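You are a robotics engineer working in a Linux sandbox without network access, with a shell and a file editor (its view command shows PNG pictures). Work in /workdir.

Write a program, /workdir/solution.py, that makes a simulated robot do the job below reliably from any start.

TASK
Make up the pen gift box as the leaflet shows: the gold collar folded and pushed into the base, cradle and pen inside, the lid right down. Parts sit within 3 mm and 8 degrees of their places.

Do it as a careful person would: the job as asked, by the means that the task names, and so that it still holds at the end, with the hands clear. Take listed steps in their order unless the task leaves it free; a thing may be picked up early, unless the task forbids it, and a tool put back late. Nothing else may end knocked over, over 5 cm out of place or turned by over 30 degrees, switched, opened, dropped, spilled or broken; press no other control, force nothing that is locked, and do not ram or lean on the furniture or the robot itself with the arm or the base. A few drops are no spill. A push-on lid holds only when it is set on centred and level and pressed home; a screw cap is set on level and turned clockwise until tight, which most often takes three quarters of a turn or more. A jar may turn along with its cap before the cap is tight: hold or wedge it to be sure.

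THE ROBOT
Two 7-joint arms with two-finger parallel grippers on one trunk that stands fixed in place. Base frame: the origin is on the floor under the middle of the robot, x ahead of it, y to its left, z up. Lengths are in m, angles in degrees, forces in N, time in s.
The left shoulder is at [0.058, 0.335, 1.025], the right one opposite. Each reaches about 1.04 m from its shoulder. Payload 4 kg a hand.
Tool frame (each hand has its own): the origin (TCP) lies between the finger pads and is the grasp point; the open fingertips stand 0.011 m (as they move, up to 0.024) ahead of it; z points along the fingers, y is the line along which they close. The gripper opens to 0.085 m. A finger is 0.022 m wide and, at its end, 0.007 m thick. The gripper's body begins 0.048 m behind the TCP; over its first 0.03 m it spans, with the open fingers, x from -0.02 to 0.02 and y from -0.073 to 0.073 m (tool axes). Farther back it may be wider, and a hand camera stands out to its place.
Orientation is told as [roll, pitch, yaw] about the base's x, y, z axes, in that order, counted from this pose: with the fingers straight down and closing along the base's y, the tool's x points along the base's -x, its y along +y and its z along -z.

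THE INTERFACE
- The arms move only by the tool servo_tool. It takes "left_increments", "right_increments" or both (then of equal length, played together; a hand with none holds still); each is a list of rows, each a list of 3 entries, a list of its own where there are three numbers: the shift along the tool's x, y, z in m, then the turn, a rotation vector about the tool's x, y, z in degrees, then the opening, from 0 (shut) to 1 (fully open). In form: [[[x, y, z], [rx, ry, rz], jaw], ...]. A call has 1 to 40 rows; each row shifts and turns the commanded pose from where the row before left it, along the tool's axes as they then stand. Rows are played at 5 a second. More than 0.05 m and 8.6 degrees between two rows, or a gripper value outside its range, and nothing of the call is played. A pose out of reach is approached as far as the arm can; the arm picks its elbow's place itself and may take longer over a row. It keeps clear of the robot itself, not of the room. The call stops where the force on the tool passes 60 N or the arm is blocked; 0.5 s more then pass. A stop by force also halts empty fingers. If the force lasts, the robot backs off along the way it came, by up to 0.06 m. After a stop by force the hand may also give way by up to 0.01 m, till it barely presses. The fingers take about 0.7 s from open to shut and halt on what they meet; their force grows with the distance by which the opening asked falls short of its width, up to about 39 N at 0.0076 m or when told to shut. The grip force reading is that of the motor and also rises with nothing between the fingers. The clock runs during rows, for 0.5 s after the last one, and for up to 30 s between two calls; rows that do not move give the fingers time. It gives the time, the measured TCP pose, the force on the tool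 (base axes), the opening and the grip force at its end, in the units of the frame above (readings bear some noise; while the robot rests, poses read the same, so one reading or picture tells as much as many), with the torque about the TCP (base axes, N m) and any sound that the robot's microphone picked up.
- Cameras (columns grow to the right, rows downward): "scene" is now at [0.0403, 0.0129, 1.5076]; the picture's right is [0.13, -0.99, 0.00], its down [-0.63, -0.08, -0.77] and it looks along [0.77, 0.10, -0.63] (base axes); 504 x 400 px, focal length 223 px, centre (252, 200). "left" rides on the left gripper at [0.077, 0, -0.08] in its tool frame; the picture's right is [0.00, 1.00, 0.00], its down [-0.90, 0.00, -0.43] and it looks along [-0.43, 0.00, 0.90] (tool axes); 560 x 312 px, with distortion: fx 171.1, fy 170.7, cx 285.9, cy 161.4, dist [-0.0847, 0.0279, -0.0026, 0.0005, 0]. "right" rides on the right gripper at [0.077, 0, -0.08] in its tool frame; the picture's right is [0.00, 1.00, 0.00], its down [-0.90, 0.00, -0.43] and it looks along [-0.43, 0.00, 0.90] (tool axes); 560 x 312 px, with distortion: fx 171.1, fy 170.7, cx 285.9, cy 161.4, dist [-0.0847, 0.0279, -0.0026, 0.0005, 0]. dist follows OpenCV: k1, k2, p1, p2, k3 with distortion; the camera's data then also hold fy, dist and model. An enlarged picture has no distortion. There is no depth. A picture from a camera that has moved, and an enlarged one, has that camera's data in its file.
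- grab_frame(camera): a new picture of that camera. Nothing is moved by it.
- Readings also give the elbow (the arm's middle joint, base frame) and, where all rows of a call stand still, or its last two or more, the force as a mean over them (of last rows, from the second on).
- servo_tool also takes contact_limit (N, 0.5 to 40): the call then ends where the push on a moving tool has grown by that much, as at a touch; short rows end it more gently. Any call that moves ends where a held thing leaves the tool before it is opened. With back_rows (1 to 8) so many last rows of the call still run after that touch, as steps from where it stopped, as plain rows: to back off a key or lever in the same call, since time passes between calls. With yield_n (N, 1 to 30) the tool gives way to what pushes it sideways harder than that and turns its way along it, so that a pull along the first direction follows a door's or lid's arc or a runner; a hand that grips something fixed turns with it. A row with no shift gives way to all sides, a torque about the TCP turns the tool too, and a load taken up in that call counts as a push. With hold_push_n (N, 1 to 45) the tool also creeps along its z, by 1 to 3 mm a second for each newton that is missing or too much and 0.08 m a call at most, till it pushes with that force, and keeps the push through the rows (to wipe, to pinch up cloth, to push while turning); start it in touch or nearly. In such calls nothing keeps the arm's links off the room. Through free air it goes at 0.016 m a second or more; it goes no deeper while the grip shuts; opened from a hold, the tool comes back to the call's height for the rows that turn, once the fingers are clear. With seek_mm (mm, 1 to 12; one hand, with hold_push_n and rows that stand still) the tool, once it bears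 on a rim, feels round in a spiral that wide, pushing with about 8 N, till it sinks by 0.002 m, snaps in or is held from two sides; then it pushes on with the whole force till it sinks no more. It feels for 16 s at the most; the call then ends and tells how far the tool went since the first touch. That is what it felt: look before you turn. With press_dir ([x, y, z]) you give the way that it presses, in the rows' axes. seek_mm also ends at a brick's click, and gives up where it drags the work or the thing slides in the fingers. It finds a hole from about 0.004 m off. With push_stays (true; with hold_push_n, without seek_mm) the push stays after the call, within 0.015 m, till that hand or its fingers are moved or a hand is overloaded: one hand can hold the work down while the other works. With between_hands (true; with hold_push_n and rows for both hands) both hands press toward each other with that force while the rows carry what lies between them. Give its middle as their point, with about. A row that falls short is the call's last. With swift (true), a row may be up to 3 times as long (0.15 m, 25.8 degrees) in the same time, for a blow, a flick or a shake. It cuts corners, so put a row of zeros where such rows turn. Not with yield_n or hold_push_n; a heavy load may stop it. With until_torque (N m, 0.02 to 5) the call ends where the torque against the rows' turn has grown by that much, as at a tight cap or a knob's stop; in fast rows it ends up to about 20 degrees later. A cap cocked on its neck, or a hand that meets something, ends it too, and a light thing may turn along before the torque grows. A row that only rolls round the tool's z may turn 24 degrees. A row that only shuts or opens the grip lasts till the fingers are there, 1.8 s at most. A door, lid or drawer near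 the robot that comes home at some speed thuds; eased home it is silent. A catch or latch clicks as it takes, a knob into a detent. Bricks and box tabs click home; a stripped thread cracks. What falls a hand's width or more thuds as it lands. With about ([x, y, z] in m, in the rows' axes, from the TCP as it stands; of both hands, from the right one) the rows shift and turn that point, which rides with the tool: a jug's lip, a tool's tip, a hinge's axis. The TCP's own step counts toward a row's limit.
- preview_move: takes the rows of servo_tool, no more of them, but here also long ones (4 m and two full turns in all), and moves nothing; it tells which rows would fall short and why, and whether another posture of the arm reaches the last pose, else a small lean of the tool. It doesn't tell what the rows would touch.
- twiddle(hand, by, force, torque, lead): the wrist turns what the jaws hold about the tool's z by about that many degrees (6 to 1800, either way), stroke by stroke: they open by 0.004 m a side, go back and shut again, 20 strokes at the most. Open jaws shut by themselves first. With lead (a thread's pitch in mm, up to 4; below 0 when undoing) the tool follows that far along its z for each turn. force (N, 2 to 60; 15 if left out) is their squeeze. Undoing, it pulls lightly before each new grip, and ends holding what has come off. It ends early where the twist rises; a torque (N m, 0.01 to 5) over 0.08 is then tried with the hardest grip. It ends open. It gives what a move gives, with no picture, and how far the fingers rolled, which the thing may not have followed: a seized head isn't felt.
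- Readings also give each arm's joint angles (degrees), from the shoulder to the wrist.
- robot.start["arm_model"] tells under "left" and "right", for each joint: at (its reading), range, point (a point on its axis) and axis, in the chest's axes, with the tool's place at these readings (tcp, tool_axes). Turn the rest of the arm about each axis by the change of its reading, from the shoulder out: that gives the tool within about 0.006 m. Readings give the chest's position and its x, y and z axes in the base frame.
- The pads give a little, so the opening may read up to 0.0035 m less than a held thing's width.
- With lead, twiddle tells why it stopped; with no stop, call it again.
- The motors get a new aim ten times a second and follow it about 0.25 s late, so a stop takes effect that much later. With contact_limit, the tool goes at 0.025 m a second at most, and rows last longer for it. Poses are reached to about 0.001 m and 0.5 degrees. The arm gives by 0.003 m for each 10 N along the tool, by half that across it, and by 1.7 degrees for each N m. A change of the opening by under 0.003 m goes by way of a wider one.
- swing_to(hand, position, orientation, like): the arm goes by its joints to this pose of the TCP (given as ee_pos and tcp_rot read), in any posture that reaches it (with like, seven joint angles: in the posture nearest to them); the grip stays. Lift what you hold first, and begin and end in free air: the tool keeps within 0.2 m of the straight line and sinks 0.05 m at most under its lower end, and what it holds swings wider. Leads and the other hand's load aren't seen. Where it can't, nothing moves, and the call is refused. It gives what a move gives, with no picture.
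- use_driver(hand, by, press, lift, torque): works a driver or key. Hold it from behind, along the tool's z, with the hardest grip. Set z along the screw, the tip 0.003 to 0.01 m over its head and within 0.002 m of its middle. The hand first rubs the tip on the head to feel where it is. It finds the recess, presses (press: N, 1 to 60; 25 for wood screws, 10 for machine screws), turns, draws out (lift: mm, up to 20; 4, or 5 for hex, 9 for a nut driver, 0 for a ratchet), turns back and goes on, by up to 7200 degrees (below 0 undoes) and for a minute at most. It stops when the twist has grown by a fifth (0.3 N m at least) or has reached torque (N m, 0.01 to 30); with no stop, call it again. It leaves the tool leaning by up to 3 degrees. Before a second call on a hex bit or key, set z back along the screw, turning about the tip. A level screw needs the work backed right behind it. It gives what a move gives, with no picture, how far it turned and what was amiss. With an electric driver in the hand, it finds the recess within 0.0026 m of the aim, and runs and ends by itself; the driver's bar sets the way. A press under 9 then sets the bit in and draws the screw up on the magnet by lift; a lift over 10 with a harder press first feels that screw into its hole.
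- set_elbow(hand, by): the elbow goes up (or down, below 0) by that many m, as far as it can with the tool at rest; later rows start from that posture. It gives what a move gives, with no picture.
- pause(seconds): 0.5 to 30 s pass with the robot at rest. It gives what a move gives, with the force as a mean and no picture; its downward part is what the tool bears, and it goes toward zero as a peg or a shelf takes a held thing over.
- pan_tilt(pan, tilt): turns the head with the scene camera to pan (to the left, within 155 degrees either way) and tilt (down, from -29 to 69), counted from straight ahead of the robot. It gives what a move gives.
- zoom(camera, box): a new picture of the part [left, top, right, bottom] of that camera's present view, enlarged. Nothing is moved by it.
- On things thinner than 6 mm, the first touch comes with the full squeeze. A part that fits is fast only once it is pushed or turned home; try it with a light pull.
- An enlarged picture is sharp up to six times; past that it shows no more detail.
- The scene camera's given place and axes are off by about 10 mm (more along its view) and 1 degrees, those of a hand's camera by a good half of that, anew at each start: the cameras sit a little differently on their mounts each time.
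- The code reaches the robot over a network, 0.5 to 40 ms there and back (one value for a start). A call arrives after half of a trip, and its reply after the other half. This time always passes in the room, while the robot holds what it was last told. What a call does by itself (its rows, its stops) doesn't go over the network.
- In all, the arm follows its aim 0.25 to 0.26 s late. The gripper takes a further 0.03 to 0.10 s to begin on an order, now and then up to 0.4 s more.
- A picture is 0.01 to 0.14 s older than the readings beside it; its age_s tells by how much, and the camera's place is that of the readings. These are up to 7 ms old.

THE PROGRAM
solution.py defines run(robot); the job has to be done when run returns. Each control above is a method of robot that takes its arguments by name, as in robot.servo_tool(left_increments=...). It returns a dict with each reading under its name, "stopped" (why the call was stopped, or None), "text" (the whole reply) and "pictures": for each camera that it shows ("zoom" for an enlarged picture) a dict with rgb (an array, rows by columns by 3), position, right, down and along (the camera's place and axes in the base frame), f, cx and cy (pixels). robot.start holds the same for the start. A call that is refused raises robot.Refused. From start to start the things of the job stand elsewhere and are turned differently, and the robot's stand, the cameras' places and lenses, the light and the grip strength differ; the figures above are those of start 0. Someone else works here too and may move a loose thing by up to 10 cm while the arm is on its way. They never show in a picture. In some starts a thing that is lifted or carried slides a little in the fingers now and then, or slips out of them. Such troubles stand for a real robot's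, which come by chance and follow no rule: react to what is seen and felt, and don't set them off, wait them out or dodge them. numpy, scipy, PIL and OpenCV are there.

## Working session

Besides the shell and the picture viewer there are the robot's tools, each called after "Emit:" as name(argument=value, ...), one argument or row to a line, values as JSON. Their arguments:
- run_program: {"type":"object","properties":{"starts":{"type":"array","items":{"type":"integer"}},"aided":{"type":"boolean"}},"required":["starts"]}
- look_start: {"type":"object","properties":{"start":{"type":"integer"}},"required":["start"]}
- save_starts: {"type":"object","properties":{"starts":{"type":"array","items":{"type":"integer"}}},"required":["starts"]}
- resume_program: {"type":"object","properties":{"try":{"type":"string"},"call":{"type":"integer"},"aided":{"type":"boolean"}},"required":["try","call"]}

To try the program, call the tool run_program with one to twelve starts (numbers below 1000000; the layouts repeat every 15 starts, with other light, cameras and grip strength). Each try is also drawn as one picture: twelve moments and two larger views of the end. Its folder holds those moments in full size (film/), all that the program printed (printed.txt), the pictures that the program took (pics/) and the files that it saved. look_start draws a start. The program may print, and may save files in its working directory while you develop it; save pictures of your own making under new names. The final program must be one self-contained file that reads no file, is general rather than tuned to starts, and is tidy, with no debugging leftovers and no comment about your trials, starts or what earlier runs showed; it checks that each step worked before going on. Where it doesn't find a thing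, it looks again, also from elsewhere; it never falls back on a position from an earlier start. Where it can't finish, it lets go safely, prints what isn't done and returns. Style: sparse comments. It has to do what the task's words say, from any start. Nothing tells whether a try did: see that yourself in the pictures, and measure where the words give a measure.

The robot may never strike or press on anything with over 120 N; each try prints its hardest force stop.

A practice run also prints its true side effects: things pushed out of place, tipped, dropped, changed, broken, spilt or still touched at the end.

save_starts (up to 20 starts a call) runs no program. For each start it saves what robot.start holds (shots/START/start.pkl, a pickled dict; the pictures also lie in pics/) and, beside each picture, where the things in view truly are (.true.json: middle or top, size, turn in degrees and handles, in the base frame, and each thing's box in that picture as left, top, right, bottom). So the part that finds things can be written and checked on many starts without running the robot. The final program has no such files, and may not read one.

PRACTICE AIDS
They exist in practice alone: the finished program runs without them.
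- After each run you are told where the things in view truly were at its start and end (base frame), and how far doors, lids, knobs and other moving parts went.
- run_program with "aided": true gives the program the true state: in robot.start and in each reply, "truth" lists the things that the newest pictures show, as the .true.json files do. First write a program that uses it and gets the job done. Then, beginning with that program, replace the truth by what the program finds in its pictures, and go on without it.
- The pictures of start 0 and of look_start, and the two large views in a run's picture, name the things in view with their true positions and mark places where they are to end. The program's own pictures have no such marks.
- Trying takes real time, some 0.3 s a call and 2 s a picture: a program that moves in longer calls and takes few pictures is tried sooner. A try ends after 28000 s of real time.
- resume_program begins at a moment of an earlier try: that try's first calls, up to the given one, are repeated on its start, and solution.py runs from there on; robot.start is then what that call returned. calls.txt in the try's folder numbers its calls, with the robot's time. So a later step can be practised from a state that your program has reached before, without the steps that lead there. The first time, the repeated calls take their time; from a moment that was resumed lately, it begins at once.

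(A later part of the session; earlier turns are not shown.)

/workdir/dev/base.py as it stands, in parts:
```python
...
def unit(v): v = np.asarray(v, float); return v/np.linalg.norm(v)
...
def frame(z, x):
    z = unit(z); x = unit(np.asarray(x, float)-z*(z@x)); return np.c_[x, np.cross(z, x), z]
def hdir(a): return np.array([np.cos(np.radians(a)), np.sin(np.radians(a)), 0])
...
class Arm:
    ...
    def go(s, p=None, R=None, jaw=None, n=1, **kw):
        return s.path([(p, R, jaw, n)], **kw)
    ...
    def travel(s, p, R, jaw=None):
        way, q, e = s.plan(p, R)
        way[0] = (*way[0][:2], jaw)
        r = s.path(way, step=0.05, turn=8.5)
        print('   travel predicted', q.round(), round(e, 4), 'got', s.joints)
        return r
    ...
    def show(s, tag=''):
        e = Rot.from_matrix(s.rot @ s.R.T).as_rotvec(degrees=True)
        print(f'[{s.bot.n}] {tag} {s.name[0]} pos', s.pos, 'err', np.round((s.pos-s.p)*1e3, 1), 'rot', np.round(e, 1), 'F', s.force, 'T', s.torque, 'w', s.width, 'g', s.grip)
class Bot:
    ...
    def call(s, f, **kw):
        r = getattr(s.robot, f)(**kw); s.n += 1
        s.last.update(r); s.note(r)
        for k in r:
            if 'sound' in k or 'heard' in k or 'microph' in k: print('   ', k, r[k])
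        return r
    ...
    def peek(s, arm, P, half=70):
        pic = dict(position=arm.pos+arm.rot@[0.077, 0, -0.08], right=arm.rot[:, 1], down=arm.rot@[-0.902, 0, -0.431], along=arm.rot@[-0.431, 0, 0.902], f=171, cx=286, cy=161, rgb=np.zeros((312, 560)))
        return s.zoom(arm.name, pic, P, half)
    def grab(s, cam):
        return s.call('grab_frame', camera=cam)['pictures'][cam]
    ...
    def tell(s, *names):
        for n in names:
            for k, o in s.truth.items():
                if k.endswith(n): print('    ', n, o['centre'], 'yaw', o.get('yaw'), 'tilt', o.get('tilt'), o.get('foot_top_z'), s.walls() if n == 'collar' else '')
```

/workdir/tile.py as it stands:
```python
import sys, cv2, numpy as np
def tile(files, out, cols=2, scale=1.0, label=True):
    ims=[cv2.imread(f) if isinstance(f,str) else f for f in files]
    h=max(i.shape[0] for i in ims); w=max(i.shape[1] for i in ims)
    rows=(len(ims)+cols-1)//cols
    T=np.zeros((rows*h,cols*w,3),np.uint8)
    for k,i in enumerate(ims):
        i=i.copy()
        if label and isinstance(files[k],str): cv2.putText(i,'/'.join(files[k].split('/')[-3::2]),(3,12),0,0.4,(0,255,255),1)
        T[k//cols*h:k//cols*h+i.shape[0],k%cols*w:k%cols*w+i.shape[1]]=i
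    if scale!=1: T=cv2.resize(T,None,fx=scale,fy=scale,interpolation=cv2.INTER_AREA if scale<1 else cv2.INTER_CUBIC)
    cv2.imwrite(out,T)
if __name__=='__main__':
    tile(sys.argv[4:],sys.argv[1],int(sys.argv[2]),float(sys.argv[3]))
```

Emit:
run_program(
  starts=[0],
  aided=true,
)

```text
start 0: the program ran to its end; ended at 30 s after 22 calls; force stops 0; side effects: none; picture: runs/004_start0/film.png
truly, at the start (base frame, m): pen box base middle [0.802, 0.118, 0.752], turned 177.0 degrees; gold card collar middle [0.627, 0.102, 0.753], turned -102.0 degrees; velvet pen cradle middle [0.744, 0.383, 0.751], turned 143.0 degrees; lacquer pen middle [0.565, -0.086, 0.746], turned 129.0 degrees; pen box lid middle [0.849, -0.25, 0.75], turned 36.0 degrees; gold card collar front wall middle [0.586, 0.111, 0.753], turned to -0.0 degrees (shut 90.0, open 0.0); gold card collar left wall middle [0.648, 0.198, 0.753], turned to -0.0 degrees (shut 90.0, open 0.0); gold card collar back wall middle [0.668, 0.093, 0.753], turned to -0.0 degrees (shut 90.0, open 0.0); gold card collar right wall middle [0.605, 0.006, 0.753], turned to -0.0 degrees (shut 90.0, open 0.0); pen rest middle [0.65, -0.2, 0.745], turned -90.0 degrees
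truly, at the end (base frame, m): pen box base middle [0.802, 0.118, 0.752], turned 177.0 degrees; gold card collar middle [0.627, 0.102, 0.753], turned -103.0 degrees; velvet pen cradle middle [0.744, 0.383, 0.751], turned 143.0 degrees; lacquer pen middle [0.565, -0.086, 0.746], turned 129.0 degrees; pen box lid middle [0.849, -0.25, 0.75], turned 36.0 degrees; gold card collar front wall middle [0.587, 0.111, 0.753], turned to -0.0 degrees (shut 90.0, open 0.0); gold card collar back wall middle [0.668, 0.093, 0.753], turned to -0.0 degrees (shut 90.0, open 0.0); gold card collar left wall middle [0.649, 0.198, 0.753], turned to -0.0 degrees (shut 90.0, open 0.0); gold card collar right wall middle [0.606, 0.006, 0.753], turned to -0.0 degrees (shut 90.0, open 0.0); pen rest middle [0.65, -0.2, 0.745], turned -90.0 degrees
truly, parts that move: gold card collar front wall turns from 90 (shut) to 0 (open) degrees: -0 at the start, -0 to -0 on the way, -0 at the end; gold card collar left wall turns from 90 (shut) to 0 (open) degrees: -0 at the start, -0 to -0 on the way, -0 at the end; gold card collar back wall turns from 90 (shut) to 0 (open) degrees: -0 at the start, -0 to -0 on the way, -0 at the end; gold card collar right wall turns from 90 (shut) to 0 (open) degrees: -0 at the start, -0 to -0 on the way, -0 at the end
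d pan, tilt: [7.6, 39.3]
stopped in row 11 (left hand): the force on the tool changed by as much as was asked; the commanded pose now lies on the row's line, as far along as the tool got
[9] still l pos [0.6269 0.1021 0.7773] err [-0.3  1.   0.1] rot [0. 0. 0.] F [ 0.1 -0.2  0.3] T [ 0.01 -0.01 -0.03] w 0.0 g 29.1
[10] 2mm l pos [0.6271 0.1019 0.7771] err [-0.1  0.8  1.9] rot [-0.  -0.1  0. ] F [-1.3  1.1  3.8] T [0.   0.04 0.02] w 0.0 g 29.0
[11] still l pos [0.6273 0.1019 0.7771] err [0.1 0.8 1.9] rot [-0.  -0.1  0. ] F [-0.9  0.7  2.9] T [-0.01  0.02 -0.01] w 0.0 g 29.0
[12] still l pos [0.6273 0.1018 0.7771] err [0.1 0.7 1.9] rot [-0.  -0.1  0. ] F [-0.5  0.3  3.3] T [ 0.02 -0.02  0.02] w 0.0 g 28.7
[13] up l pos [0.6268 0.1019 0.7852] err [-0.4  0.8  0. ] rot [0. 0. 0.] F [-0.8  0.   0.8] T [ 0.01 -0.03  0.01] w 0.0 g 29.1
[14]  l pos [0.577  0.113  0.7882] err [-1.1  0.6  0.2] rot [-0.1 -0.2  0. ] F [ 0.5 -0.6  0.2] T [-0.02  0.06  0.  ] w 0.0 g 29.7
[15] 0.026 l pos [0.5774 0.1131 0.7794] err [-0.7  0.7  0.4] rot [0. 0. 0.] F [-0.2 -0.2 -0.2] T [ 0.02  0.02 -0.02] w 0.0 g 29.2
     collar [0.627, 0.102, 0.753] yaw -103.0 tilt 0 [0.752, 0.753] {'front': -0.0, 'left': -0.0, 'back': -0.0, 'right': -0.0}
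[16] 0.024 l pos [0.5767 0.1129 0.7771] err [-1.4  0.5  0.1] rot [0. 0. 0.] F [-0.2 -0.1 -0.4] T [ 0.01 -0.02  0.  ] w 0.0 g 29.8
     collar [0.627, 0.102, 0.753] yaw -103.0 tilt 0 [0.752, 0.754] {'front': -0.0, 'left': -0.0, 'back': -0.0, 'right': -0.0}
[17] 0.022 l pos [0.5777 0.113  0.7753] err [-0.4  0.6  0.3] rot [0. 0. 0.] F [-0.2  0.3 -1.1] T [0.   0.02 0.  ] w 0.0 g 29.4
     collar [0.627, 0.102, 0.754] yaw -103.0 tilt 4 [0.752, 0.757] {'front': -0.0, 'left': -0.0, 'back': -0.0, 'right': -0.0}
[18] 0.02 l pos [0.5776 0.113  0.7734] err [-0.5  0.6  0.4] rot [0. 0. 0.] F [ 0.  -0.5  0.7] T [ 0.02 -0.05 -0.02] w 0.0 g 29.3
     collar [0.627, 0.102, 0.756] yaw -103.0 tilt 9 [0.751, 0.76] {'front': -0.0, 'left': -0.0, 'back': -0.0, 'right': -0.0}
[19] 0.018 l pos [0.5776 0.113  0.7714] err [-0.5  0.6  0.4] rot [0. 0. 0.] F [-0.4  0.3  1.1] T [-0.01  0.01 -0.01] w 0.0 g 29.6
     collar [0.627, 0.102, 0.757] yaw -103.0 tilt 12 [0.751, 0.763] {'front': -0.0, 'left': -0.0, 'back': -0.0, 'right': -0.0}
     collar [0.627, 0.102, 0.757] yaw -103.0 tilt 13 [0.751, 0.763] {'front': -0.0, 'left': -0.0, 'back': -0.0, 'right': -0.0}
     collar [0.627, 0.102, 0.753] yaw -103.0 tilt 0 [0.752, 0.753] {'front': -0.0, 'left': -0.0, 'back': -0.0, 'right': -0.0}
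```

```bash
cd /workdir; head -50 runs/004_start0/printed.txt | grep -v '^right\|^chest'; python3 tile.py /tmp/a.png 2 1 runs/004_start0/pics/*_zoom.png
```

```text
  stopped: None ['right hand out of reach, approached as far as the arm can: row 26 (row 26: joint 4 at its end (1 is at the shoulder); short by 0.001 m and 3.0 degrees)']
   travel predicted [ -65.  114.  -72.  133.   46.   -6. -106.] 0.0927 got [-48.8, 18.3, -60.4, 144.8, -122.6, 29.1, 96.0]
[1]  r pos [ 0.4136 -0.1149  0.9904] err [0. 0. 0.] rot [0. 0. 0.] F [0.1 0.2 0.2] T [0.02 0.02 0.06] w 0.0851 g 0.1
  stopped: None ['right hand out of reach, approached as far as the arm can: row 1 (row 1: joint 4 at its end (1 is at the shoulder); short by 0.031 m and 0.0 degrees)']
[2]  r pos [ 0.4135 -0.1143  0.9874] err [0. 0. 0.] rot [0. 0. 0.] F [-0.3 -0.6  0.2] T [ 0.   -0.03  0.  ] w 0.0851 g 0.0
   travel predicted [  -2.   68.  -63.   65.   58.   77. -132.] 0.0 got [29.8, 53.7, 17.1, 66.4, -15.6, 62.1, -90.3]
[5]  l pos [0.627  0.102  0.8139] err [ 0.  -0.   0.9] rot [0.  0.1 0.3] F [-0.8  0.2 -0.6] T [-0.02  0.    0.03] w 0.0 g 29.1
[6]  l pos [0.627  0.1017 0.8136] err [ 0.  -0.3  0.6] rot [0.  0.1 0.2] F [-0.5 -0.4 -0.7] T [ 0.01 -0.01 -0.01] w 0.0 g 29.2
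  stopped: stopped in row 11 (left hand): the force on the tool changed by as much as was asked; the commanded pose now lies on the row's line, as far along as the tool got []
[7] touch l pos [0.6272 0.1011 0.7772] err [0. 0. 0.] rot [0. 0. 0.] F [-0.9 -0.6  1.2] T [-0.01  0.05  0.01] w 0.0 g 28.8
clock: 18.7
left_ee_pos: [0.6272, 0.1011, 0.7772]
left_tcp_rot: [-0.1, 0.0, -101.8]
left_ft_force: [-0.9, -0.6, 1.2]
left_torque: [-0.01, 0.05, 0.01]
left_width: 0.0
left_gripper_force: 28.8
left_joint angles: [29.7, 56.6, 16.6, 67.6, -16.3, 58.1, -89.7]
left_elbow: [0.369, 0.1595, 1.2551]
left joints allow a turn about the tool's z of: [310.0, -100.0]
head pan, tilt: [7.6, 39.3]
stopped in row 11 (left hand): the force on the tool changed by as much as was asked; the commanded pose now lies on the row's line, as far along as the tool got
[9] still l pos [0.6269 0.1021 0.7773] err [-0.3  1.   0.1] rot [0. 0. 0.] F [ 0.1 -0.2  0.3] T [ 0.01 -0.01 -0.03] w 0.0 g 29.1
[10] 2mm l pos [0.6271 0.1019 0.7771] err [-0.1  0.8  1.9] rot [-0.  -0.1  0. ] F [-1.3  1.1  3.8] T [0.   0.04 0.02] w 0.0 g 29.0
[11] still l pos [0.6273 0.1019 0.7771] err [0.1 0.8 1.9] rot [-0.  -0.1  0. ] F [-0.9  0.7  2.9] T [-0.01  0.02 -0.01] w 0.0 g 29.0
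[12] still l pos [0.6273 0.1018 0.7771] err [0.1 0.7 1.9] rot [-0.  -0.1  0. ] F [-0.5  0.3  3.3] T [ 0.02 -0.02  0.02] w 0.0 g 28.7
[13] up l pos [0.6268 0.1019 0.7852] err [-0.4  0.8  0. ] rot [0. 0. 0.] F [-0.8  0.   0.8] T [ 0.01 -0.03  0.01] w 0.0 g 29.1
[14]  l pos [0.577  0.113  0.7882] err [-1.1  0.6  0.2] rot [-0.1 -0.2  0. ] F [ 0.5 -0.6  0.2] T [-0.02  0.06  0.  ] w 0.0 g 29.7
[15] 0.026 l pos [0.5774 0.1131 0.7794] err [-0.7  0.7  0.4] rot [0. 0. 0.] F [-0.2 -0.2 -0.2] T [ 0.02  0.02 -0.02] w 0.0 g 29.2
     collar [0.627, 0.102, 0.753] yaw -103.0 tilt 0 [0.752, 0.753] {'front': -0.0, 'left': -0.0, 'back': -0.0, 'right': -0.0}
[16] 0.024 l pos [0.5767 0.1129 0.7771] err [-1.4  0.5  0.1] rot [0. 0. 0.] F [-0.2 -0.1 -0.4] T [ 0.01 -0.02  0.  ] w 0.0 g 29.8
     collar [0.627, 0.102, 0.753] yaw -103.0 tilt 0 [0.752, 0.754] {'front': -0.0, 'left': -0.0, 'back': -0.0, 'right': -0.0}
[17] 0.022 l pos [0.5777 0.113  0.7753] err [-0.4  0.6  0.3] rot [0. 0. 0.] F [-0.2  0.3 -1.1] T [0.   0.02 0.  ] w 0.0 g 29.4
     collar [0.627, 0.102, 0.754] yaw -103.0 tilt 4 [0.752, 0.757] {'front': -0.0, 'left': -0.0, 'back': -0.0, 'right': -0.0}
[18] 0.02 l pos [0.5776 0.113  0.7734] err [-0.5  0.6  0.4] rot [0. 0. 0.] F [ 0.  -0.5  0.7] T [ 0.02 -0.05 -0.02] w 0.0 g 29.3
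     collar [0.627, 0.102, 0.756] yaw -103.0 tilt 9 [0.751, 0.76] {'front': -0.0, 'left': -0.0, 'back': -0.0, 'right': -0.0}
[19] 0.018 l pos [0.5776 0.113  0.7714] err [-0.5  0.6  0.4] rot [0. 0. 0.] F [-0.4  0.3  1.1] T [-0.01  0.01 -0.01] w 0.0 g 29.6
     collar [0.627, 0.102, 0.757] yaw -103.0 tilt 12 [0.751, 0.763] {'front': -0.0, 'left': -0.0, 'back': -0.0, 'right': -0.0}
     collar [0.627, 0.102, 0.757] yaw -103.0 tilt 13 [0.751, 0.763] {'front': -0.0, 'left': -0.0, 'back': -0.0, 'right': -0.0}
     collar [0.627, 0.102, 0.753] yaw -103.0 tilt 0 [0.752, 0.753] {'front': -0.0, 'left': -0.0, 'back': -0.0, 'right': -0.0}
```

View /tmp/a.png

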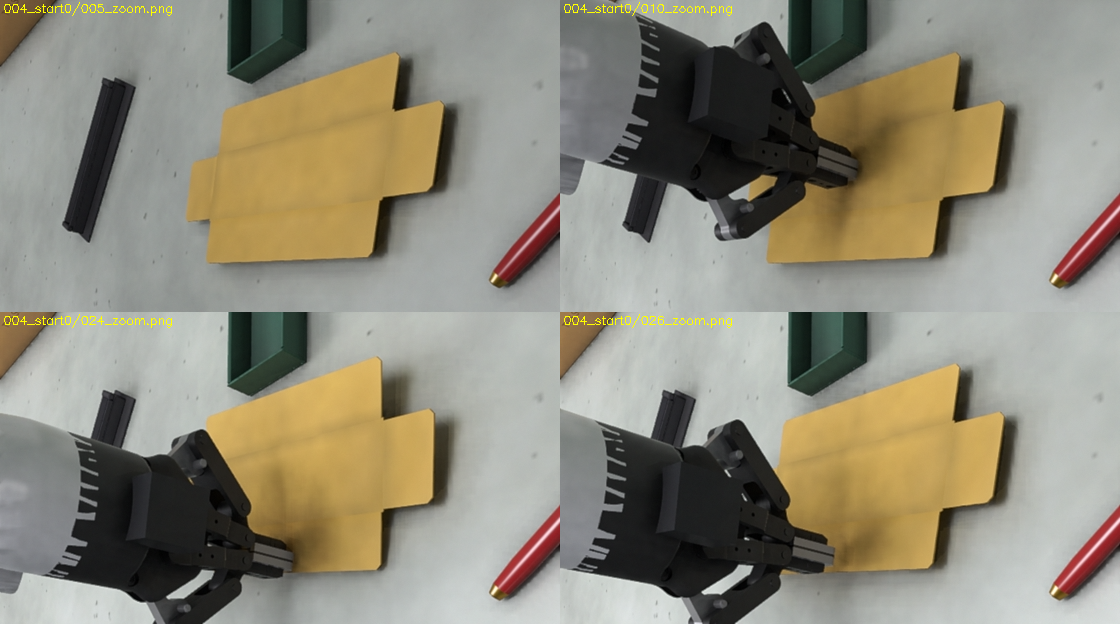

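```bash
cd /workdir; cat > dev/e3.py <<'EOF'
def tilted(x, t):
    x = unit(x); return frame(-Z*np.cos(np.radians(t))+x*np.sin(np.radians(t)), x)
def run(robot):
    b = Bot(robot); L, R = b.L, b.Rt
    T = b.truth
    o = T['pen box base']; c = np.array(o['centre']); u = hdir(o['yaw']); u *= np.sign(u[0])
    G = tilted(u, 25); p = np.array([c[0], c[1], 0.767])
    L.travel([0.6, 0.2, 0.95], G)
    L.go(p+[0, 0, 0.06]); L.show()
    L.go(p, step=0.02); L.go(jaw=0.053/0.085); L.go(n=2); L.show('grip'); b.tell('base')
    L.go(p+[0, 0, 0.06], step=0.02); b.tell('base'); L.show()
    W = np.array([0.575, 0.33, 0.767])
    G2 = tilted([0, -1, 0], 25)
    L.travel(W+[0, 0, 0.06], G2); L.show(); b.tell('base')
    L.go(W+[0,0,0.001], step=0.02); L.show(); L.go(jaw=1); L.go(W+[0, 0, 0.08]); b.peek(L, W, 110); b.tell('base')
    o = T['gold card collar']; c = np.array(o['centre']); u = hdir(o['yaw']); u *= -np.sign(u[1])
    p = c-u*0.103; p[2] = 0.7635
    G = tilted(u, 0)
    L.travel(p+[0, 0, 0.05], G, 0.8)
    L.go(p, step=0.02); L.show(); L.go(jaw=0.047/0.085, n=6); L.go(n=2); L.show('grip'); b.tell('collar')
    L.go(p+[0, 0, 0.05], step=0.01); L.show(); b.tell('collar'); b.grab('left')
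    b.call('zoom', camera='scene', box=[200, 210, 300, 290])
    o = T['pen box base']; cb = np.array(o['centre']); ub = hdir(o['yaw']); ub *= -np.sign(ub[1])
    p2 = cb-ub*0.103; p2[2] = 0.7635+0.012
    L.travel(p2+[0, 0, 0.04], tilted(ub, 0)); L.show(); b.tell('collar', 'base')
    R.travel([0.50, 0.05, 0.88], tilted([0.2, 1, 0], 50)); R.show()
    b.peek(R, cb, 90)
    L.go(p2, step=0.01); L.show(); b.tell('collar', 'base')
    L.go(jaw=0.8, n=4); L.go(p2+[0, 0, 0.05]); b.tell('collar', 'base')
    L.travel(cb+[0, 0, 0.09], tilted([1, 0, 0], 0), 1); b.peek(L, cb, 130); b.tell('collar', 'base')
    vb = np.cross(Z, ub)
    L.go([cb[0], cb[1], 0.785], tilted(vb, 0), 0.9); L.show()
    for z in np.arange(0.780, 0.752, -0.002):
        L.go([cb[0], cb[1], z], n=2); L.show(round(z, 3)); b.tell('collar')
        if L.force[2] > 50: break
    b.peek(R, cb, 70)
    L.go([cb[0], cb[1], 0.85], step=0.02); b.peek(L, cb, 130); b.peek(R, cb, 70); b.tell('collar', 'base')
EOF
cat dev/base.py dev/e3.py > solution.py
```

```text
(no output)
```

Emit:
run_program(
  starts=[0],
  aided=true,
)

```text
start 0: the program ran to its end; ended at 55 s after 46 calls; force stops 0; side effects: none; picture: runs/005_start0/film.png
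truly, at the start (base frame, m): pen box base middle [0.802, 0.118, 0.752], turned 177.0 degrees; gold card collar middle [0.627, 0.102, 0.753], turned -102.0 degrees; velvet pen cradle middle [0.744, 0.383, 0.751], turned 143.0 degrees; lacquer pen middle [0.565, -0.086, 0.746], turned 129.0 degrees; pen box lid middle [0.849, -0.25, 0.75], turned 36.0 degrees; gold card collar front wall middle [0.586, 0.111, 0.753], turned to -0.0 degrees (shut 90.0, open 0.0); gold card collar left wall middle [0.648, 0.198, 0.753], turned to -0.0 degrees (shut 90.0, open 0.0); gold card collar back wall middle [0.668, 0.093, 0.753], turned to -0.0 degrees (shut 90.0, open 0.0); gold card collar right wall middle [0.605, 0.006, 0.753], turned to -0.0 degrees (shut 90.0, open 0.0); pen rest middle [0.65, -0.2, 0.745], turned -90.0 degrees
truly, at the end (base frame, m): pen box base middle [0.572, 0.329, 0.752], turned 90.0 degrees; gold card collar middle [0.574, 0.328, 0.765], turned -90.0 degrees; velvet pen cradle middle [0.744, 0.383, 0.751], turned 143.0 degrees; lacquer pen middle [0.565, -0.086, 0.746], turned 129.0 degrees; pen box lid middle [0.849, -0.25, 0.75], turned 36.0 degrees; gold card collar back wall middle [0.615, 0.328, 0.765], turned to 1.4 degrees (shut 90.0, open 0.0); gold card collar front wall middle [0.532, 0.328, 0.765], turned to 1.3 degrees (shut 90.0, open 0.0); gold card collar right wall middle [0.574, 0.229, 0.765], turned to 1.3 degrees (shut 90.0, open 0.0); gold card collar left wall middle [0.573, 0.427, 0.765], turned to 1.3 degrees (shut 90.0, open 0.0); wooden block middle [0.627, 0.102, 0.746], turned -102.0 degrees; pen rest middle [0.65, -0.2, 0.745], turned -90.0 degrees
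truly, parts that move: gold card collar front wall turns from 90 (shut) to 0 (open) degrees: -0 at the start, -0 to 7.8 on the way, 1.3 at the end; gold card collar left wall turns from 90 (shut) to 0 (open) degrees: -0 at the start, -3.6 to 10.6 on the way, 1.3 at the end; gold card collar back wall turns from 90 (shut) to 0 (open) degrees: -0 at the start, -0 to 1.6 on the way, 1.4 at the end; gold card collar right wall turns from 90 (shut) to 0 (open) degrees: -0 at the start, -0 to 10.2 on the way, 1.3 at the end
0.0785 g 8.3
     collar [0.576, 0.328, 0.764] yaw -90.0 tilt 0 [0.763, 0.765] {'front': 3.2, 'left': 4.1, 'back': 1.4, 'right': 3.8}
[35] 0.766 l pos [0.5762 0.3292 0.7773] err [ 2.2  0.2 11.3] rot [-0.2 -0.6  0.1] F [-2.9 -0.3 20.9] T [-0.06  0.1  -0.02] w 0.0791 g 9.9
     collar [0.576, 0.328, 0.764] yaw -90.0 tilt 0 [0.763, 0.765] {'front': 4.0, 'left': 4.9, 'back': 1.5, 'right': 5.1}
[36] 0.764 l pos [0.5767 0.3291 0.7771] err [ 2.7  0.1 13.1] rot [-0.2 -0.7  0.1] F [-2.8 -0.1 24.1] T [-0.05  0.11  0.02] w 0.0797 g 11.8
     collar [0.577, 0.328, 0.764] yaw -90.0 tilt 0 [0.763, 0.765] {'front': 5.2, 'left': 5.7, 'back': 1.5, 'right': 5.1}
[37] 0.762 l pos [0.5773 0.3293 0.7769] err [ 3.3  0.3 14.9] rot [-0.1 -0.8  0.1] F [-2.9  0.  25.9] T [-0.02  0.12  0.02] w 0.0803 g 12.9
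     collar [0.578, 0.328, 0.764] yaw -90.0 tilt 0 [0.763, 0.765] {'front': 5.4, 'left': 6.2, 'back': 1.6, 'right': 5.1}
[38] 0.76 l pos [0.5779 0.3286 0.7769] err [ 3.9 -0.4 16.9] rot [ 0.  -0.7  0.2] F [-3.7  0.  29.2] T [0.02 0.07 0.02] w 0.0796 g 15.2
     collar [0.578, 0.328, 0.764] yaw -90.0 tilt 0 [0.763, 0.765] {'front': 5.6, 'left': 6.6, 'back': 1.6, 'right': 6.3}
[39] 0.758 l pos [0.5782 0.3286 0.7767] err [ 4.2 -0.4 18.7] rot [ 0.  -0.8  0.2] F [-4.4 -0.7 31.7] T [0.02 0.11 0.04] w 0.0796 g 16.5
     collar [0.578, 0.328, 0.764] yaw -90.0 tilt 0 [0.763, 0.765] {'front': 5.6, 'left': 8.1, 'back': 1.6, 'right': 6.6}
[40] 0.756 l pos [0.5785 0.3288 0.7761] err [ 4.5 -0.2 20.1] rot [ 0.  -0.8  0.2] F [-4.1  0.2 34.9] T [0.06 0.14 0.01] w 0.0806 g 18.7
     collar [0.579, 0.328, 0.764] yaw -90.0 tilt 1 [0.763, 0.765] {'front': 6.3, 'left': 8.8, 'back': 1.6, 'right': 7.9}
[41] 0.754 l pos [0.5788 0.3288 0.7759] err [ 4.8 -0.2 21.9] rot [ 0.1 -0.9  0.2] F [-4.8  0.2 36.7] T [0.07 0.16 0.01] w 0.0806 g 20.6
     collar [0.579, 0.328, 0.764] yaw -90.0 tilt 1 [0.763, 0.765] {'front': 6.7, 'left': 9.3, 'back': 1.6, 'right': 8.7}
[42] 0.752 l pos [0.5791 0.3289 0.7756] err [ 5.1 -0.1 23.6] rot [ 0.1 -1.   0.2] F [-3.3  0.7 39.7] T [0.1  0.16 0.03] w 0.0814 g 22.2
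     collar [0.579, 0.328, 0.764] yaw -90.0 tilt 1 [0.763, 0.765] {'front': 7.8, 'left': 10.6, 'back': 1.6, 'right': 10.2}
  stopped: stopped in row 4 (left hand): the held thing left the tool; the commanded pose is now the measured one []
     collar [0.574, 0.328, 0.765] yaw -90.0 tilt 0 [0.764, 0.766] {'front': 1.3, 'left': 1.3, 'back': 1.4, 'right': 1.3}
     base [0.572, 0.329, 0.752] yaw 90.0 tilt 0 [0.74, 0.764]
```

```bash
cd /workdir; head -60 runs/005_start0/printed.txt; python3 tile.py /tmp/a.png 3 1 $(ls runs/005_start0/pics/*.png | tail -n +4)
```

```text
   travel predicted [ 14.  24.  -3. 101.  14.  31. -24.] 0.0 got [14.4, 23.9, -2.6, 100.8, 12.4, 31.7, -22.8]
[2]  l pos [0.803  0.1189 0.8257] err [ 1.   0.9 -1.3] rot [-0.1  0.  -0. ] F [-0.3  0.1  0.1] T [-0.02 -0.02 -0.02] w 0.0852 g 0.0
[5] grip l pos [0.8024 0.1181 0.7655] err [ 0.4  0.1 -1.5] rot [-0.1 -0.1 -0. ] F [ 0.4 -0.9  0.5] T [-0.04 -0.03  0.02] w 0.0581 g 18.7
     base [0.802, 0.118, 0.752] yaw 177.0 tilt 0 [0.74, 0.764] 
     base [0.802, 0.118, 0.813] yaw 177.0 tilt 0 [0.801, 0.825] 
[6]  l pos [0.802  0.1186 0.8264] err [ 0.   0.6 -0.6] rot [-0.1 -0.1 -0. ] F [-0.4 -0.1 -0.7] T [-0.01 -0.01  0.01] w 0.0581 g 18.4
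   travel predicted [-41.  57. -50.  86.  19.  55.  85.] 0.0001 got [-41.7, 57.7, -52.0, 86.2, 20.3, 54.7, 83.6]
[7]  l pos [0.5733 0.3288 0.8271] err [-1.7 -1.2  0.1] rot [-0.5  0.1  0.1] F [-0.3  0.5  0.3] T [0.02 0.05 0.01] w 0.0581 g 18.9
     base [0.573, 0.329, 0.81] yaw 90.0 tilt 2 [0.795, 0.824] 
[8]  l pos [0.5743 0.3295 0.7691] err [-0.7 -0.5  1.1] rot [-0.1  0.1 -0. ] F [-0.2  0.   3.2] T [ 0.04  0.04 -0.04] w 0.0581 g 18.9
     base [0.574, 0.329, 0.752] yaw 90.0 tilt 0 [0.74, 0.764] 
   travel predicted [ -5.  58. -37.  68.  34.  65.  69.] 0.0 got [-5.1, 58.3, -38.0, 67.5, 34.8, 65.4, 68.2]
[13]  l pos [0.6472 0.2035 0.7622] err [-1.2  0.8 -1.3] rot [-0.2  0.2  0.3] F [0.7 0.1 0.1] T [-0.01 -0.03 -0.02] w 0.068 g 0.1
[15] grip l pos [0.6476 0.2038 0.7623] err [-0.8  1.1 -1.2] rot [-0.2  0.2  0.3] F [ 0.4 -0.6 -0.3] T [-0.01 -0.01 -0.01] w 0.0469 g 1.3
     collar [0.626, 0.102, 0.753] yaw -102.0 tilt 0 [0.752, 0.754] {'front': -0.0, 'left': -0.2, 'back': -0.0, 'right': -0.0}
[16]  l pos [0.6479 0.2032 0.8132] err [-0.5  0.5 -0.3] rot [-0.2  0.1  0.3] F [0.3 0.  0.7] T [0.02 0.02 0.01] w 0.0469 g 0.7
     collar [0.627, 0.101, 0.799] yaw -102.0 tilt 3 [0.793, 0.804] {'front': -0.0, 'left': -3.6, 'back': -0.0, 'right': -0.0}
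   travel predicted [-32.  49. -37.  87.  34.  55.  75.] 0.0 got [-32.2, 49.3, -36.8, 87.1, 33.7, 54.9, 75.1]
[19]  l pos [0.5747 0.4325 0.8152] err [ 0.7  0.5 -0.3] rot [ 0.  -0.2  0.1] F [ 0.7  0.  -0.3] T [ 0.05  0.01 -0.04] w 0.0469 g 1.6
     collar [0.575, 0.329, 0.8] yaw -90.0 tilt 4 [0.794, 0.807] {'front': -0.0, 'left': -3.6, 'back': -0.0, 'right': -0.0}
     base [0.574, 0.329, 0.752] yaw 90.0 tilt 0 [0.74, 0.764] 
   travel predicted [-13.  53. -54. 110. -39.   5. 101.] 0.0 got [-12.9, 53.2, -53.2, 109.8, -35.9, 5.2, 98.3]
[20]  r pos [0.5007 0.05   0.8793] err [ 0.7  0.  -0.7] rot [-0.3  0.1  0.1] F [-1.2  0.4  0.1] T [ 0.01 -0.05  0.02] w 0.0851 g 0.0
[22]  l pos [0.5739 0.4325 0.7745] err [-0.1  0.5 -1. ] rot [ 0.1 -0.1  0.1] F [ 0.6 -0.2  0.2] T [ 0.   -0.01  0.03] w 0.0469 g 1.1
     collar [0.574, 0.328, 0.765] yaw -90.0 tilt 0 [0.764, 0.766] {'front': -0.0, 'left': -0.9, 'back': -0.0, 'right': -0.0}
     base [0.574, 0.329, 0.752] yaw 90.0 tilt 0 [0.74, 0.764] 
     collar [0.574, 0.328, 0.765] yaw -90.0 tilt 0 [0.764, 0.766] {'front': -0.0, 'left': -0.8, 'back': -0.0, 'right': -0.0}
     base [0.574, 0.329, 0.752] yaw 90.0 tilt 0 [0.74, 0.764] 
   travel predicted [ -9.  41. -15.  89.  13.  52. -10.] 0.0 got [-8.8, 40.7, -14.3, 89.1, 11.5, 51.7, -9.4]
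     collar [0.574, 0.328, 0.765] yaw -90.0 tilt 0 [0.764, 0.766] {'front': -0.0, 'left': -0.8, 'back': -0.0, 'right': -0.0}
     base [0.574, 0.329, 0.752] yaw 90.0 tilt 0 [0.74, 0.764] 
[27]  l pos [0.5734 0.3289 0.7847] err [-0.6 -0.1 -0.3] rot [-0.2 -0.1  0.2] F [0.6 0.1 1.2] T [-0.04  0.03  0.01] w 0.0762 g 0.1
[28] 0.78 l pos [0.5736 0.3286 0.7795] err [-0.4 -0.4 -0.5] rot [-0.1 -0.1  0.2] F [0.4 0.6 0.4] T [0.01 0.01 0.  ] w 0.0762 g 0.3
     collar [0.574, 0.328, 0.765] yaw -90.0 tilt 0 [0.764, 0.765] {'front': -0.0, 'left': 0.6, 'back': -0.0, 'right': -0.0}
[29] 0.778 l pos [0.5736 0.3288 0.7792] err [-0.4 -0.2  1.2] rot [-0.1 -0.2  0.1] F [-0.5 -2.   3.6] T [ 0.08  0.02 -0.01] w 0.0765 g 0.8
     collar [0.574, 0.328, 0.765] yaw -90.0 tilt 0 [0.764, 0.765] {'front': 0.0, 'left': 0.8, 'back': -0.0, 'right': -0.0}
[30] 0.776 l pos [0.5737 0.3289 0.7789] err [-0.3 -0.1  2.9] rot [-0.1 -0.3  0.1] F [0.3 0.4 7.1] T [0.04 0.02 0.01] w 0.0771 g 1.8
     collar [0.574, 0.328, 0.765] yaw -90.0 tilt 0 [0.764, 0.765] {'front': 0.2, 'left': 1.6, 'back': 0.1, 'right': 0.3}
[31] 0.774 l pos [0.574  0.3289 0.7787] err [ 0.  -0.1  4.7] rot [-0.1 -0.3  0.2] F [-0.3  0.7  9.2] T [0.01 0.05 0.03] w 0.0771 g 3.4
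     collar [0.574, 0.328, 0.764] yaw -90.0 tilt 0 [0.764, 0.765] {'front': 0.9, 'left': 2.4, 'back': 0.6, 'right': 1.0}
[32] 0.772 l pos [0.5744 0.3293 0.7783] err [0.4 0.3 6.3] rot [-0.2 -0.4  0.1] F [-1.7  0.6 11.4] T [-0.01  0.05 -0.01] w 0.0776 g 4.6
     collar [0.575, 0.328, 0.764] yaw -90.0 tilt 0 [0.764, 0.765] {'front': 1.6, 'left': 2.8, 'back': 1.0, 'right': 2.1}
[33] 0.77 l pos [0.5749 0.329  0.7781] err [0.9 0.  8.1] rot [-0.1 -0.4  0.1] F [-2.6  1.  14.3] T [-0.02  0.05  0.01] w 0.078 g 6.2
     collar [0.575, 0.328, 0.764] yaw -90.0 tilt 0 [0.763, 0.765] {'front': 2.3, 'left': 3.5, 'back': 1.2, 'right': 2.5}
[34] 0.768 l pos [0.5755 0.3291 0.7777] err [1.5 0.1 9.7] rot [-0.2 -0.5  0.1] F [-2.7  0.2 18.1] T [0.01 0.08 0.01] w 0.0785 g 8.3
     collar [0.576, 0.328, 0.764] yaw -90.0 tilt 0 [0.763, 0.765] {'front': 3.2, 'left': 4.1, 'back': 1.4, 'right': 3.8}
[35] 0.766 l pos [0.5762 0.3292 0.7773] err [ 2.2  0.2 11.3] rot [-0.2 -0.6  0.1] F [-2.9 -0.3 20.9] T [-0.06  0.1  -0.02] w 0.0791 g 9.9
     collar [0.576, 0.328, 0.764] yaw -90.0 tilt 0 [0.763, 0.765] {'front': 4.0, 'left': 4.9, 'back': 1.5, 'right': 5.1}
[36] 0.764 l pos [0.5767 0.3291 0.7771] err [ 2.7  0.1 13.1] rot [-0.2 -0.7  0.1] F [-2.8 -0.1 24.1] T [-0.05  0.11  0.02] w 0.0797 g 11.8
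     collar [0.577, 0.328, 0.764] yaw -90.0 tilt 0 [0.763, 0.765] {'front': 5.2, 'left': 5.7, 'back': 1.5, 'right': 5.1}
[37] 0.762 l pos [0.5773 0.3293 0.7769] err [ 3.3  0.3 14.9] rot [-0.1 -0.8  0.1] F [-2.9  0.  25.9] T [-0.02  0.12  0.02] w 0.0803 g 12.9
     collar [0.578, 0.328, 0.764] yaw -90.0 tilt 0 [0.763, 0.765] {'front': 5.4, 'left': 6.2, 'back': 1.6, 'right': 5.1}
[38] 0.76 l pos [0.5779 0.3286 0.7769] err [ 3.9 -0.4 16.9] rot [ 0.  -0.7  0.2] F [-3.7  0.  29.2] T [0.02 0.07 0.02] w 0.0796 g 15.2
     collar [0.578, 0.328, 0.764] yaw -90.0 tilt 0 [0.763, 0.765] {'front': 5.6, 'left': 6.6, 'back': 1.6, 'right': 6.3}
[39] 0.758 l pos [0.5782 0.3286 0.7767] err [ 4.2 -0.4 18.7] rot [ 0.  -0.8  0.2] F [-4.4 -0.7 31.7] T [0.02 0.11 0.04] w 0.0796 g 16.5
     collar [0.578, 0.328, 0.764] yaw -90.0 tilt 0 [0.763, 0.765] {'front': 5.6, 'left': 8.1, 'back': 1.6, 'right': 6.6}
[40] 0.756 l pos [0.5785 0.3288 0.7761] err [ 4.5 -0.2 20.1] rot [ 0.  -0.8  0.2] F [-4.1  0.2 34.9] T [0.06 0.14 0.01] w 0.0806 g 18.7
     collar [0.579, 0.328, 0.764] yaw -90.0 tilt 1 [0.763, 0.765] {'front': 6.3, 'left': 8.8, 'back': 1.6, 'right': 7.9}
[41] 0.754 l pos [0.5788 0.3288 0.7759] err [ 4.8 -0.2 21.9] rot [ 0.1 -0.9  0.2] F [-4.8  0.2 36.7] T [0.07 0.16 0.01] w 0.0806 g 20.6
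     collar [0.579, 0.328, 0.764] yaw -90.0 tilt 1 [0.763, 0.765] {'front': 6.7, 'left': 9.3, 'back': 1.6, 'right': 8.7}
```

View /tmp/a.png

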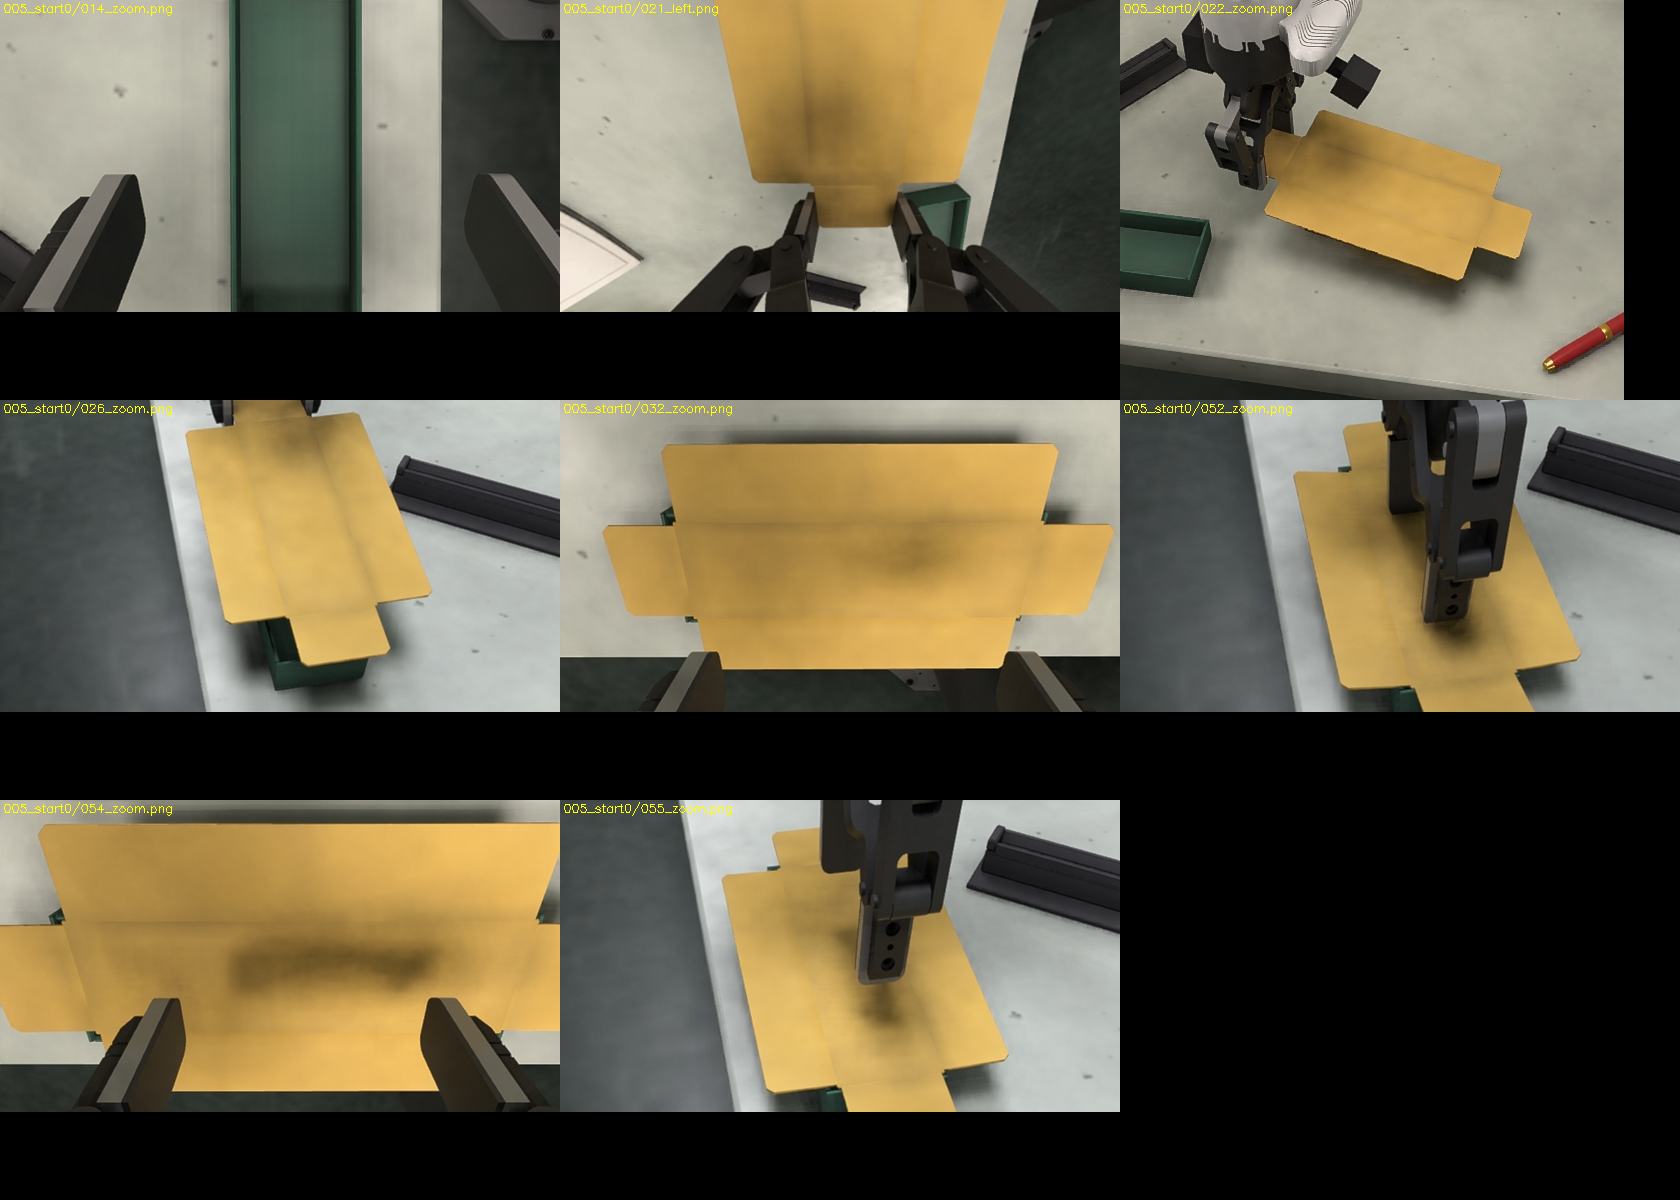

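```bash
cd /workdir; cat > dev/e4.py <<'EOF'
def tilted(x, t):
    x = unit(x); return frame(-Z*np.cos(np.radians(t))+x*np.sin(np.radians(t)), x)
def run(robot):
    b = Bot(robot); L, R = b.L, b.Rt
    T = b.truth
    o = T['gold card collar']; c = np.array(o['centre']); u = hdir(o['yaw']); u *= np.sign(u[1]); n = np.cross(Z, u)
    c[2] = 0.7528
    # right hand holds the floor down
    G = tilted(u, 40)
    tip = c-u*0.055
    R.travel(tip-G[:, 2]*0.024+[0, 0, 0.04], G, 0); R.go(n=3)
    R.go(tip-G[:, 2]*0.024, contact_limit=3); R.go(R.p-Z*0.008, n=2); R.show('hold')
    h = c+n*0.025+u*0.04
    def pose(phi, r, tilt):
        d = n*np.cos(np.radians(phi))+Z*np.sin(np.radians(phi)); m = np.cross(d, u); m *= np.sign(m@(n*np.sin(np.radians(phi))-Z*np.cos(np.radians(phi))))
        dt = n*np.cos(np.radians(tilt))+Z*np.sin(np.radians(tilt))
        return h+d*r+m*0.0085+dt*0.024, frame(-dt, u)
    p, G = pose(0, 0.045, 45); p[2] += 0.003
    L.travel(p+[0, 0, 0.06], G, 0); L.go(n=3)
    L.go(p, step=0.02, contact_limit=5); L.show('low')
    p, G = pose(0, 0.025, 45); p[2] += 0.003
    L.go(p, step=0.01, contact_limit=8); L.show('under'); b.tell('collar')
    b.peek(R, h, 100)
    for phi in [10, 20, 30, 40, 50, 60, 70, 80, 90, 100, 110, 120]:
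        p, G = pose(phi, 0.022, 45 if phi < 45 else 45+(phi-45)*0.6)
        r = L.go(p, G, n=2); b.call('pause', seconds=1); L.show(phi); R.show(); b.tell('collar')
        if r['stopped'] or np.linalg.norm(L.force) > 25: break
    b.peek(R, h, 100)
    for phi in [90, 80, 70, 60, 50, 40]:
        p, G = pose(phi, 0.022, 45 if phi < 45 else 45+(phi-45)*0.6)
        r = L.go(p, G, n=2); b.call('pause', seconds=1); L.show(phi); b.tell('collar')
    L.go(L.p+n*0.04+Z*0.02); b.tell('collar')
    b.call('pause', seconds=20); b.tell('collar'); print(T.get('wooden block'))
    b.call('zoom', camera='scene', box=[200, 210, 300, 290])
EOF
cat dev/base.py dev/e4.py > solution.py
```

```text
(no output)
```

Emit:
run_program(
  starts=[0],
  aided=true,
)

```text
start 0: the program ran to its end; ended at 86 s after 49 calls; force stops 0; side effects: pb collar is still touched; picture: runs/006_start0/film.png
truly, at the start (base frame, m): pen box base middle [0.802, 0.118, 0.752], turned 177.0 degrees; gold card collar middle [0.627, 0.102, 0.753], turned -102.0 degrees; velvet pen cradle middle [0.744, 0.383, 0.751], turned 143.0 degrees; lacquer pen middle [0.565, -0.086, 0.746], turned 129.0 degrees; pen box lid middle [0.849, -0.25, 0.75], turned 36.0 degrees; gold card collar front wall middle [0.586, 0.111, 0.753], turned to -0.0 degrees (shut 90.0, open 0.0); gold card collar left wall middle [0.648, 0.198, 0.753], turned to -0.0 degrees (shut 90.0, open 0.0); gold card collar back wall middle [0.668, 0.093, 0.753], turned to -0.0 degrees (shut 90.0, open 0.0); gold card collar right wall middle [0.605, 0.006, 0.753], turned to -0.0 degrees (shut 90.0, open 0.0); pen rest middle [0.65, -0.2, 0.745], turned -90.0 degrees
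truly, at the end (base frame, m): pen box base middle [0.802, 0.118, 0.752], turned 177.0 degrees; gold card collar middle [0.655, 0.087, 0.773], turned -129.0 degrees; velvet pen cradle middle [0.744, 0.383, 0.751], turned 143.0 degrees; lacquer pen middle [0.565, -0.086, 0.746], turned 129.0 degrees; pen box lid middle [0.849, -0.25, 0.75], turned 36.0 degrees; gold card collar right wall middle [0.596, 0.015, 0.742], turned to 21.5 degrees (shut 90.0, open 0.0); gold card collar back wall middle [0.688, 0.061, 0.771], turned to 3.2 degrees (shut 90.0, open 0.0); gold card collar front wall middle [0.622, 0.113, 0.776], turned to 0.5 degrees (shut 90.0, open 0.0); wooden block middle [0.651, 0.107, 0.746], turned -118.0 degrees; gold card collar left wall middle [0.713, 0.158, 0.809], turned to -0.0 degrees (shut 90.0, open 0.0); pen rest middle [0.65, -0.2, 0.745], turned -90.0 degrees; leaflet middle [1.059, 0.079, 0.873], turned -89.0 degrees
truly, parts that move: gold card collar front wall turns from 90 (shut) to 0 (open) degrees: -0 at the start, -0 to 3.7 on the way, 0.5 at the end; gold card collar left wall turns from 90 (shut) to 0 (open) degrees: -0 at the start, -0 to -0 on the way, -0 at the end; gold card collar back wall turns from 90 (shut) to 0 (open) degrees: -0 at the start, -0 to 4.2 on the way, 3.2 at the end; gold card collar right wall turns from 90 (shut) to 0 (open) degrees: -0 at the start, -0 to 25.3 on the way, 21.5 at the end
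 [-0.1  0.   0.1] F [ 0.7  0.6 -0.2] T [-0.01  0.    0.02] w 0.0 g 29.3
[31]  r pos [0.6154 0.032  0.7755] err [ 2.6 -0.2  4.8] rot [ 0.4 -0.4 -0.2] F [-0.6 -1.1  7. ] T [-0.01 -0.04  0.01] w 0.0002 g 28.6
     collar [0.653, 0.087, 0.778] yaw -127.0 tilt 26 [0.74, 0.816] {'front': 0.5, 'left': -0.0, 'back': 3.6, 'right': 25.3}
[33] 120 l pos [0.614  0.1466 0.8004] err [-0.4  1.   0.3] rot [-0.2 -0.2  0.1] F [-0.2  0.2 -0.1] T [-0.03  0.   -0.01] w 0.0 g 29.4
[33]  r pos [0.6154 0.0318 0.7752] err [ 2.6 -0.4  4.5] rot [ 0.4 -0.4 -0.2] F [-0.3 -1.6  6.3] T [ 0.01 -0.03  0.01] w 0.0002 g 29.3
     collar [0.656, 0.085, 0.776] yaw -131.0 tilt 24 [0.74, 0.812] {'front': 1.0, 'left': -0.0, 'back': 4.2, 'right': 23.6}
[36] 90 l pos [0.5953 0.1502 0.7976] err [ 0.   0.6 -0. ] rot [ 0.1 -0.  -0.2] F [ 0.  -0.6  0.1] T [ 0.   -0.04  0.02] w 0.0 g 29.0
     collar [0.656, 0.085, 0.776] yaw -131.0 tilt 24 [0.74, 0.811] {'front': 0.5, 'left': -0.0, 'back': 4.2, 'right': 23.4}
[38] 80 l pos [0.5893 0.1516 0.7951] err [-0.1  0.7  0.2] rot [ 0.1 -0.  -0.2] F [-0.2 -0.6  0.5] T [ 0.02  0.01 -0.03] w 0.0 g 29.5
     collar [0.656, 0.086, 0.775] yaw -131.0 tilt 24 [0.74, 0.811] {'front': 0.5, 'left': -0.0, 'back': 4.1, 'right': 23.2}
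[40] 70 l pos [0.5846 0.153  0.7916] err [0.6 1.  0.2] rot [ 0.1 -0.   0.1] F [0.6 0.  0.6] T [0.01 0.   0.01] w 0.0 g 29.2
     collar [0.656, 0.086, 0.775] yaw -130.0 tilt 24 [0.74, 0.81] {'front': 0.5, 'left': -0.0, 'back': 4.0, 'right': 23.0}
[42] 60 l pos [0.579  0.1536 0.7876] err [-0.1  0.5  0.6] rot [0.  0.1 0.1] F [-0.5  0.2 -0.6] T [-0.01 -0.01 -0.01] w 0.0 g 28.9
     collar [0.656, 0.086, 0.775] yaw -130.0 tilt 23 [0.74, 0.81] {'front': 0.5, 'left': -0.0, 'back': 3.9, 'right': 22.8}
[44] 50 l pos [0.5751 0.1538 0.7821] err [ 0.1 -0.2  0.1] rot [-0.1  0.   0.1] F [-0.3  0.3  0.6] T [-0.01  0.05  0.01] w 0.0 g 29.1
     collar [0.656, 0.086, 0.775] yaw -130.0 tilt 23 [0.74, 0.809] {'front': 0.5, 'left': -0.0, 'back': 3.8, 'right': 22.7}
[46] 40 l pos [0.5727 0.1543 0.7775] err [ 0.3 -0.2  0.1] rot [ 0.   0.1 -0. ] F [0.9 0.3 0.6] T [ 0.   -0.01 -0.02] w 0.0 g 29.3
     collar [0.656, 0.086, 0.774] yaw -130.0 tilt 23 [0.74, 0.809] {'front': 0.5, 'left': -0.0, 'back': 3.8, 'right': 22.5}
     collar [0.656, 0.086, 0.774] yaw -130.0 tilt 23 [0.74, 0.808] {'front': 0.5, 'left': -0.0, 'back': 3.7, 'right': 22.5}
     collar [0.655, 0.087, 0.773] yaw -129.0 tilt 22 [0.74, 0.805] {'front': 0.5, 'left': -0.0, 'back': 3.2, 'right': 21.5}
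None
```

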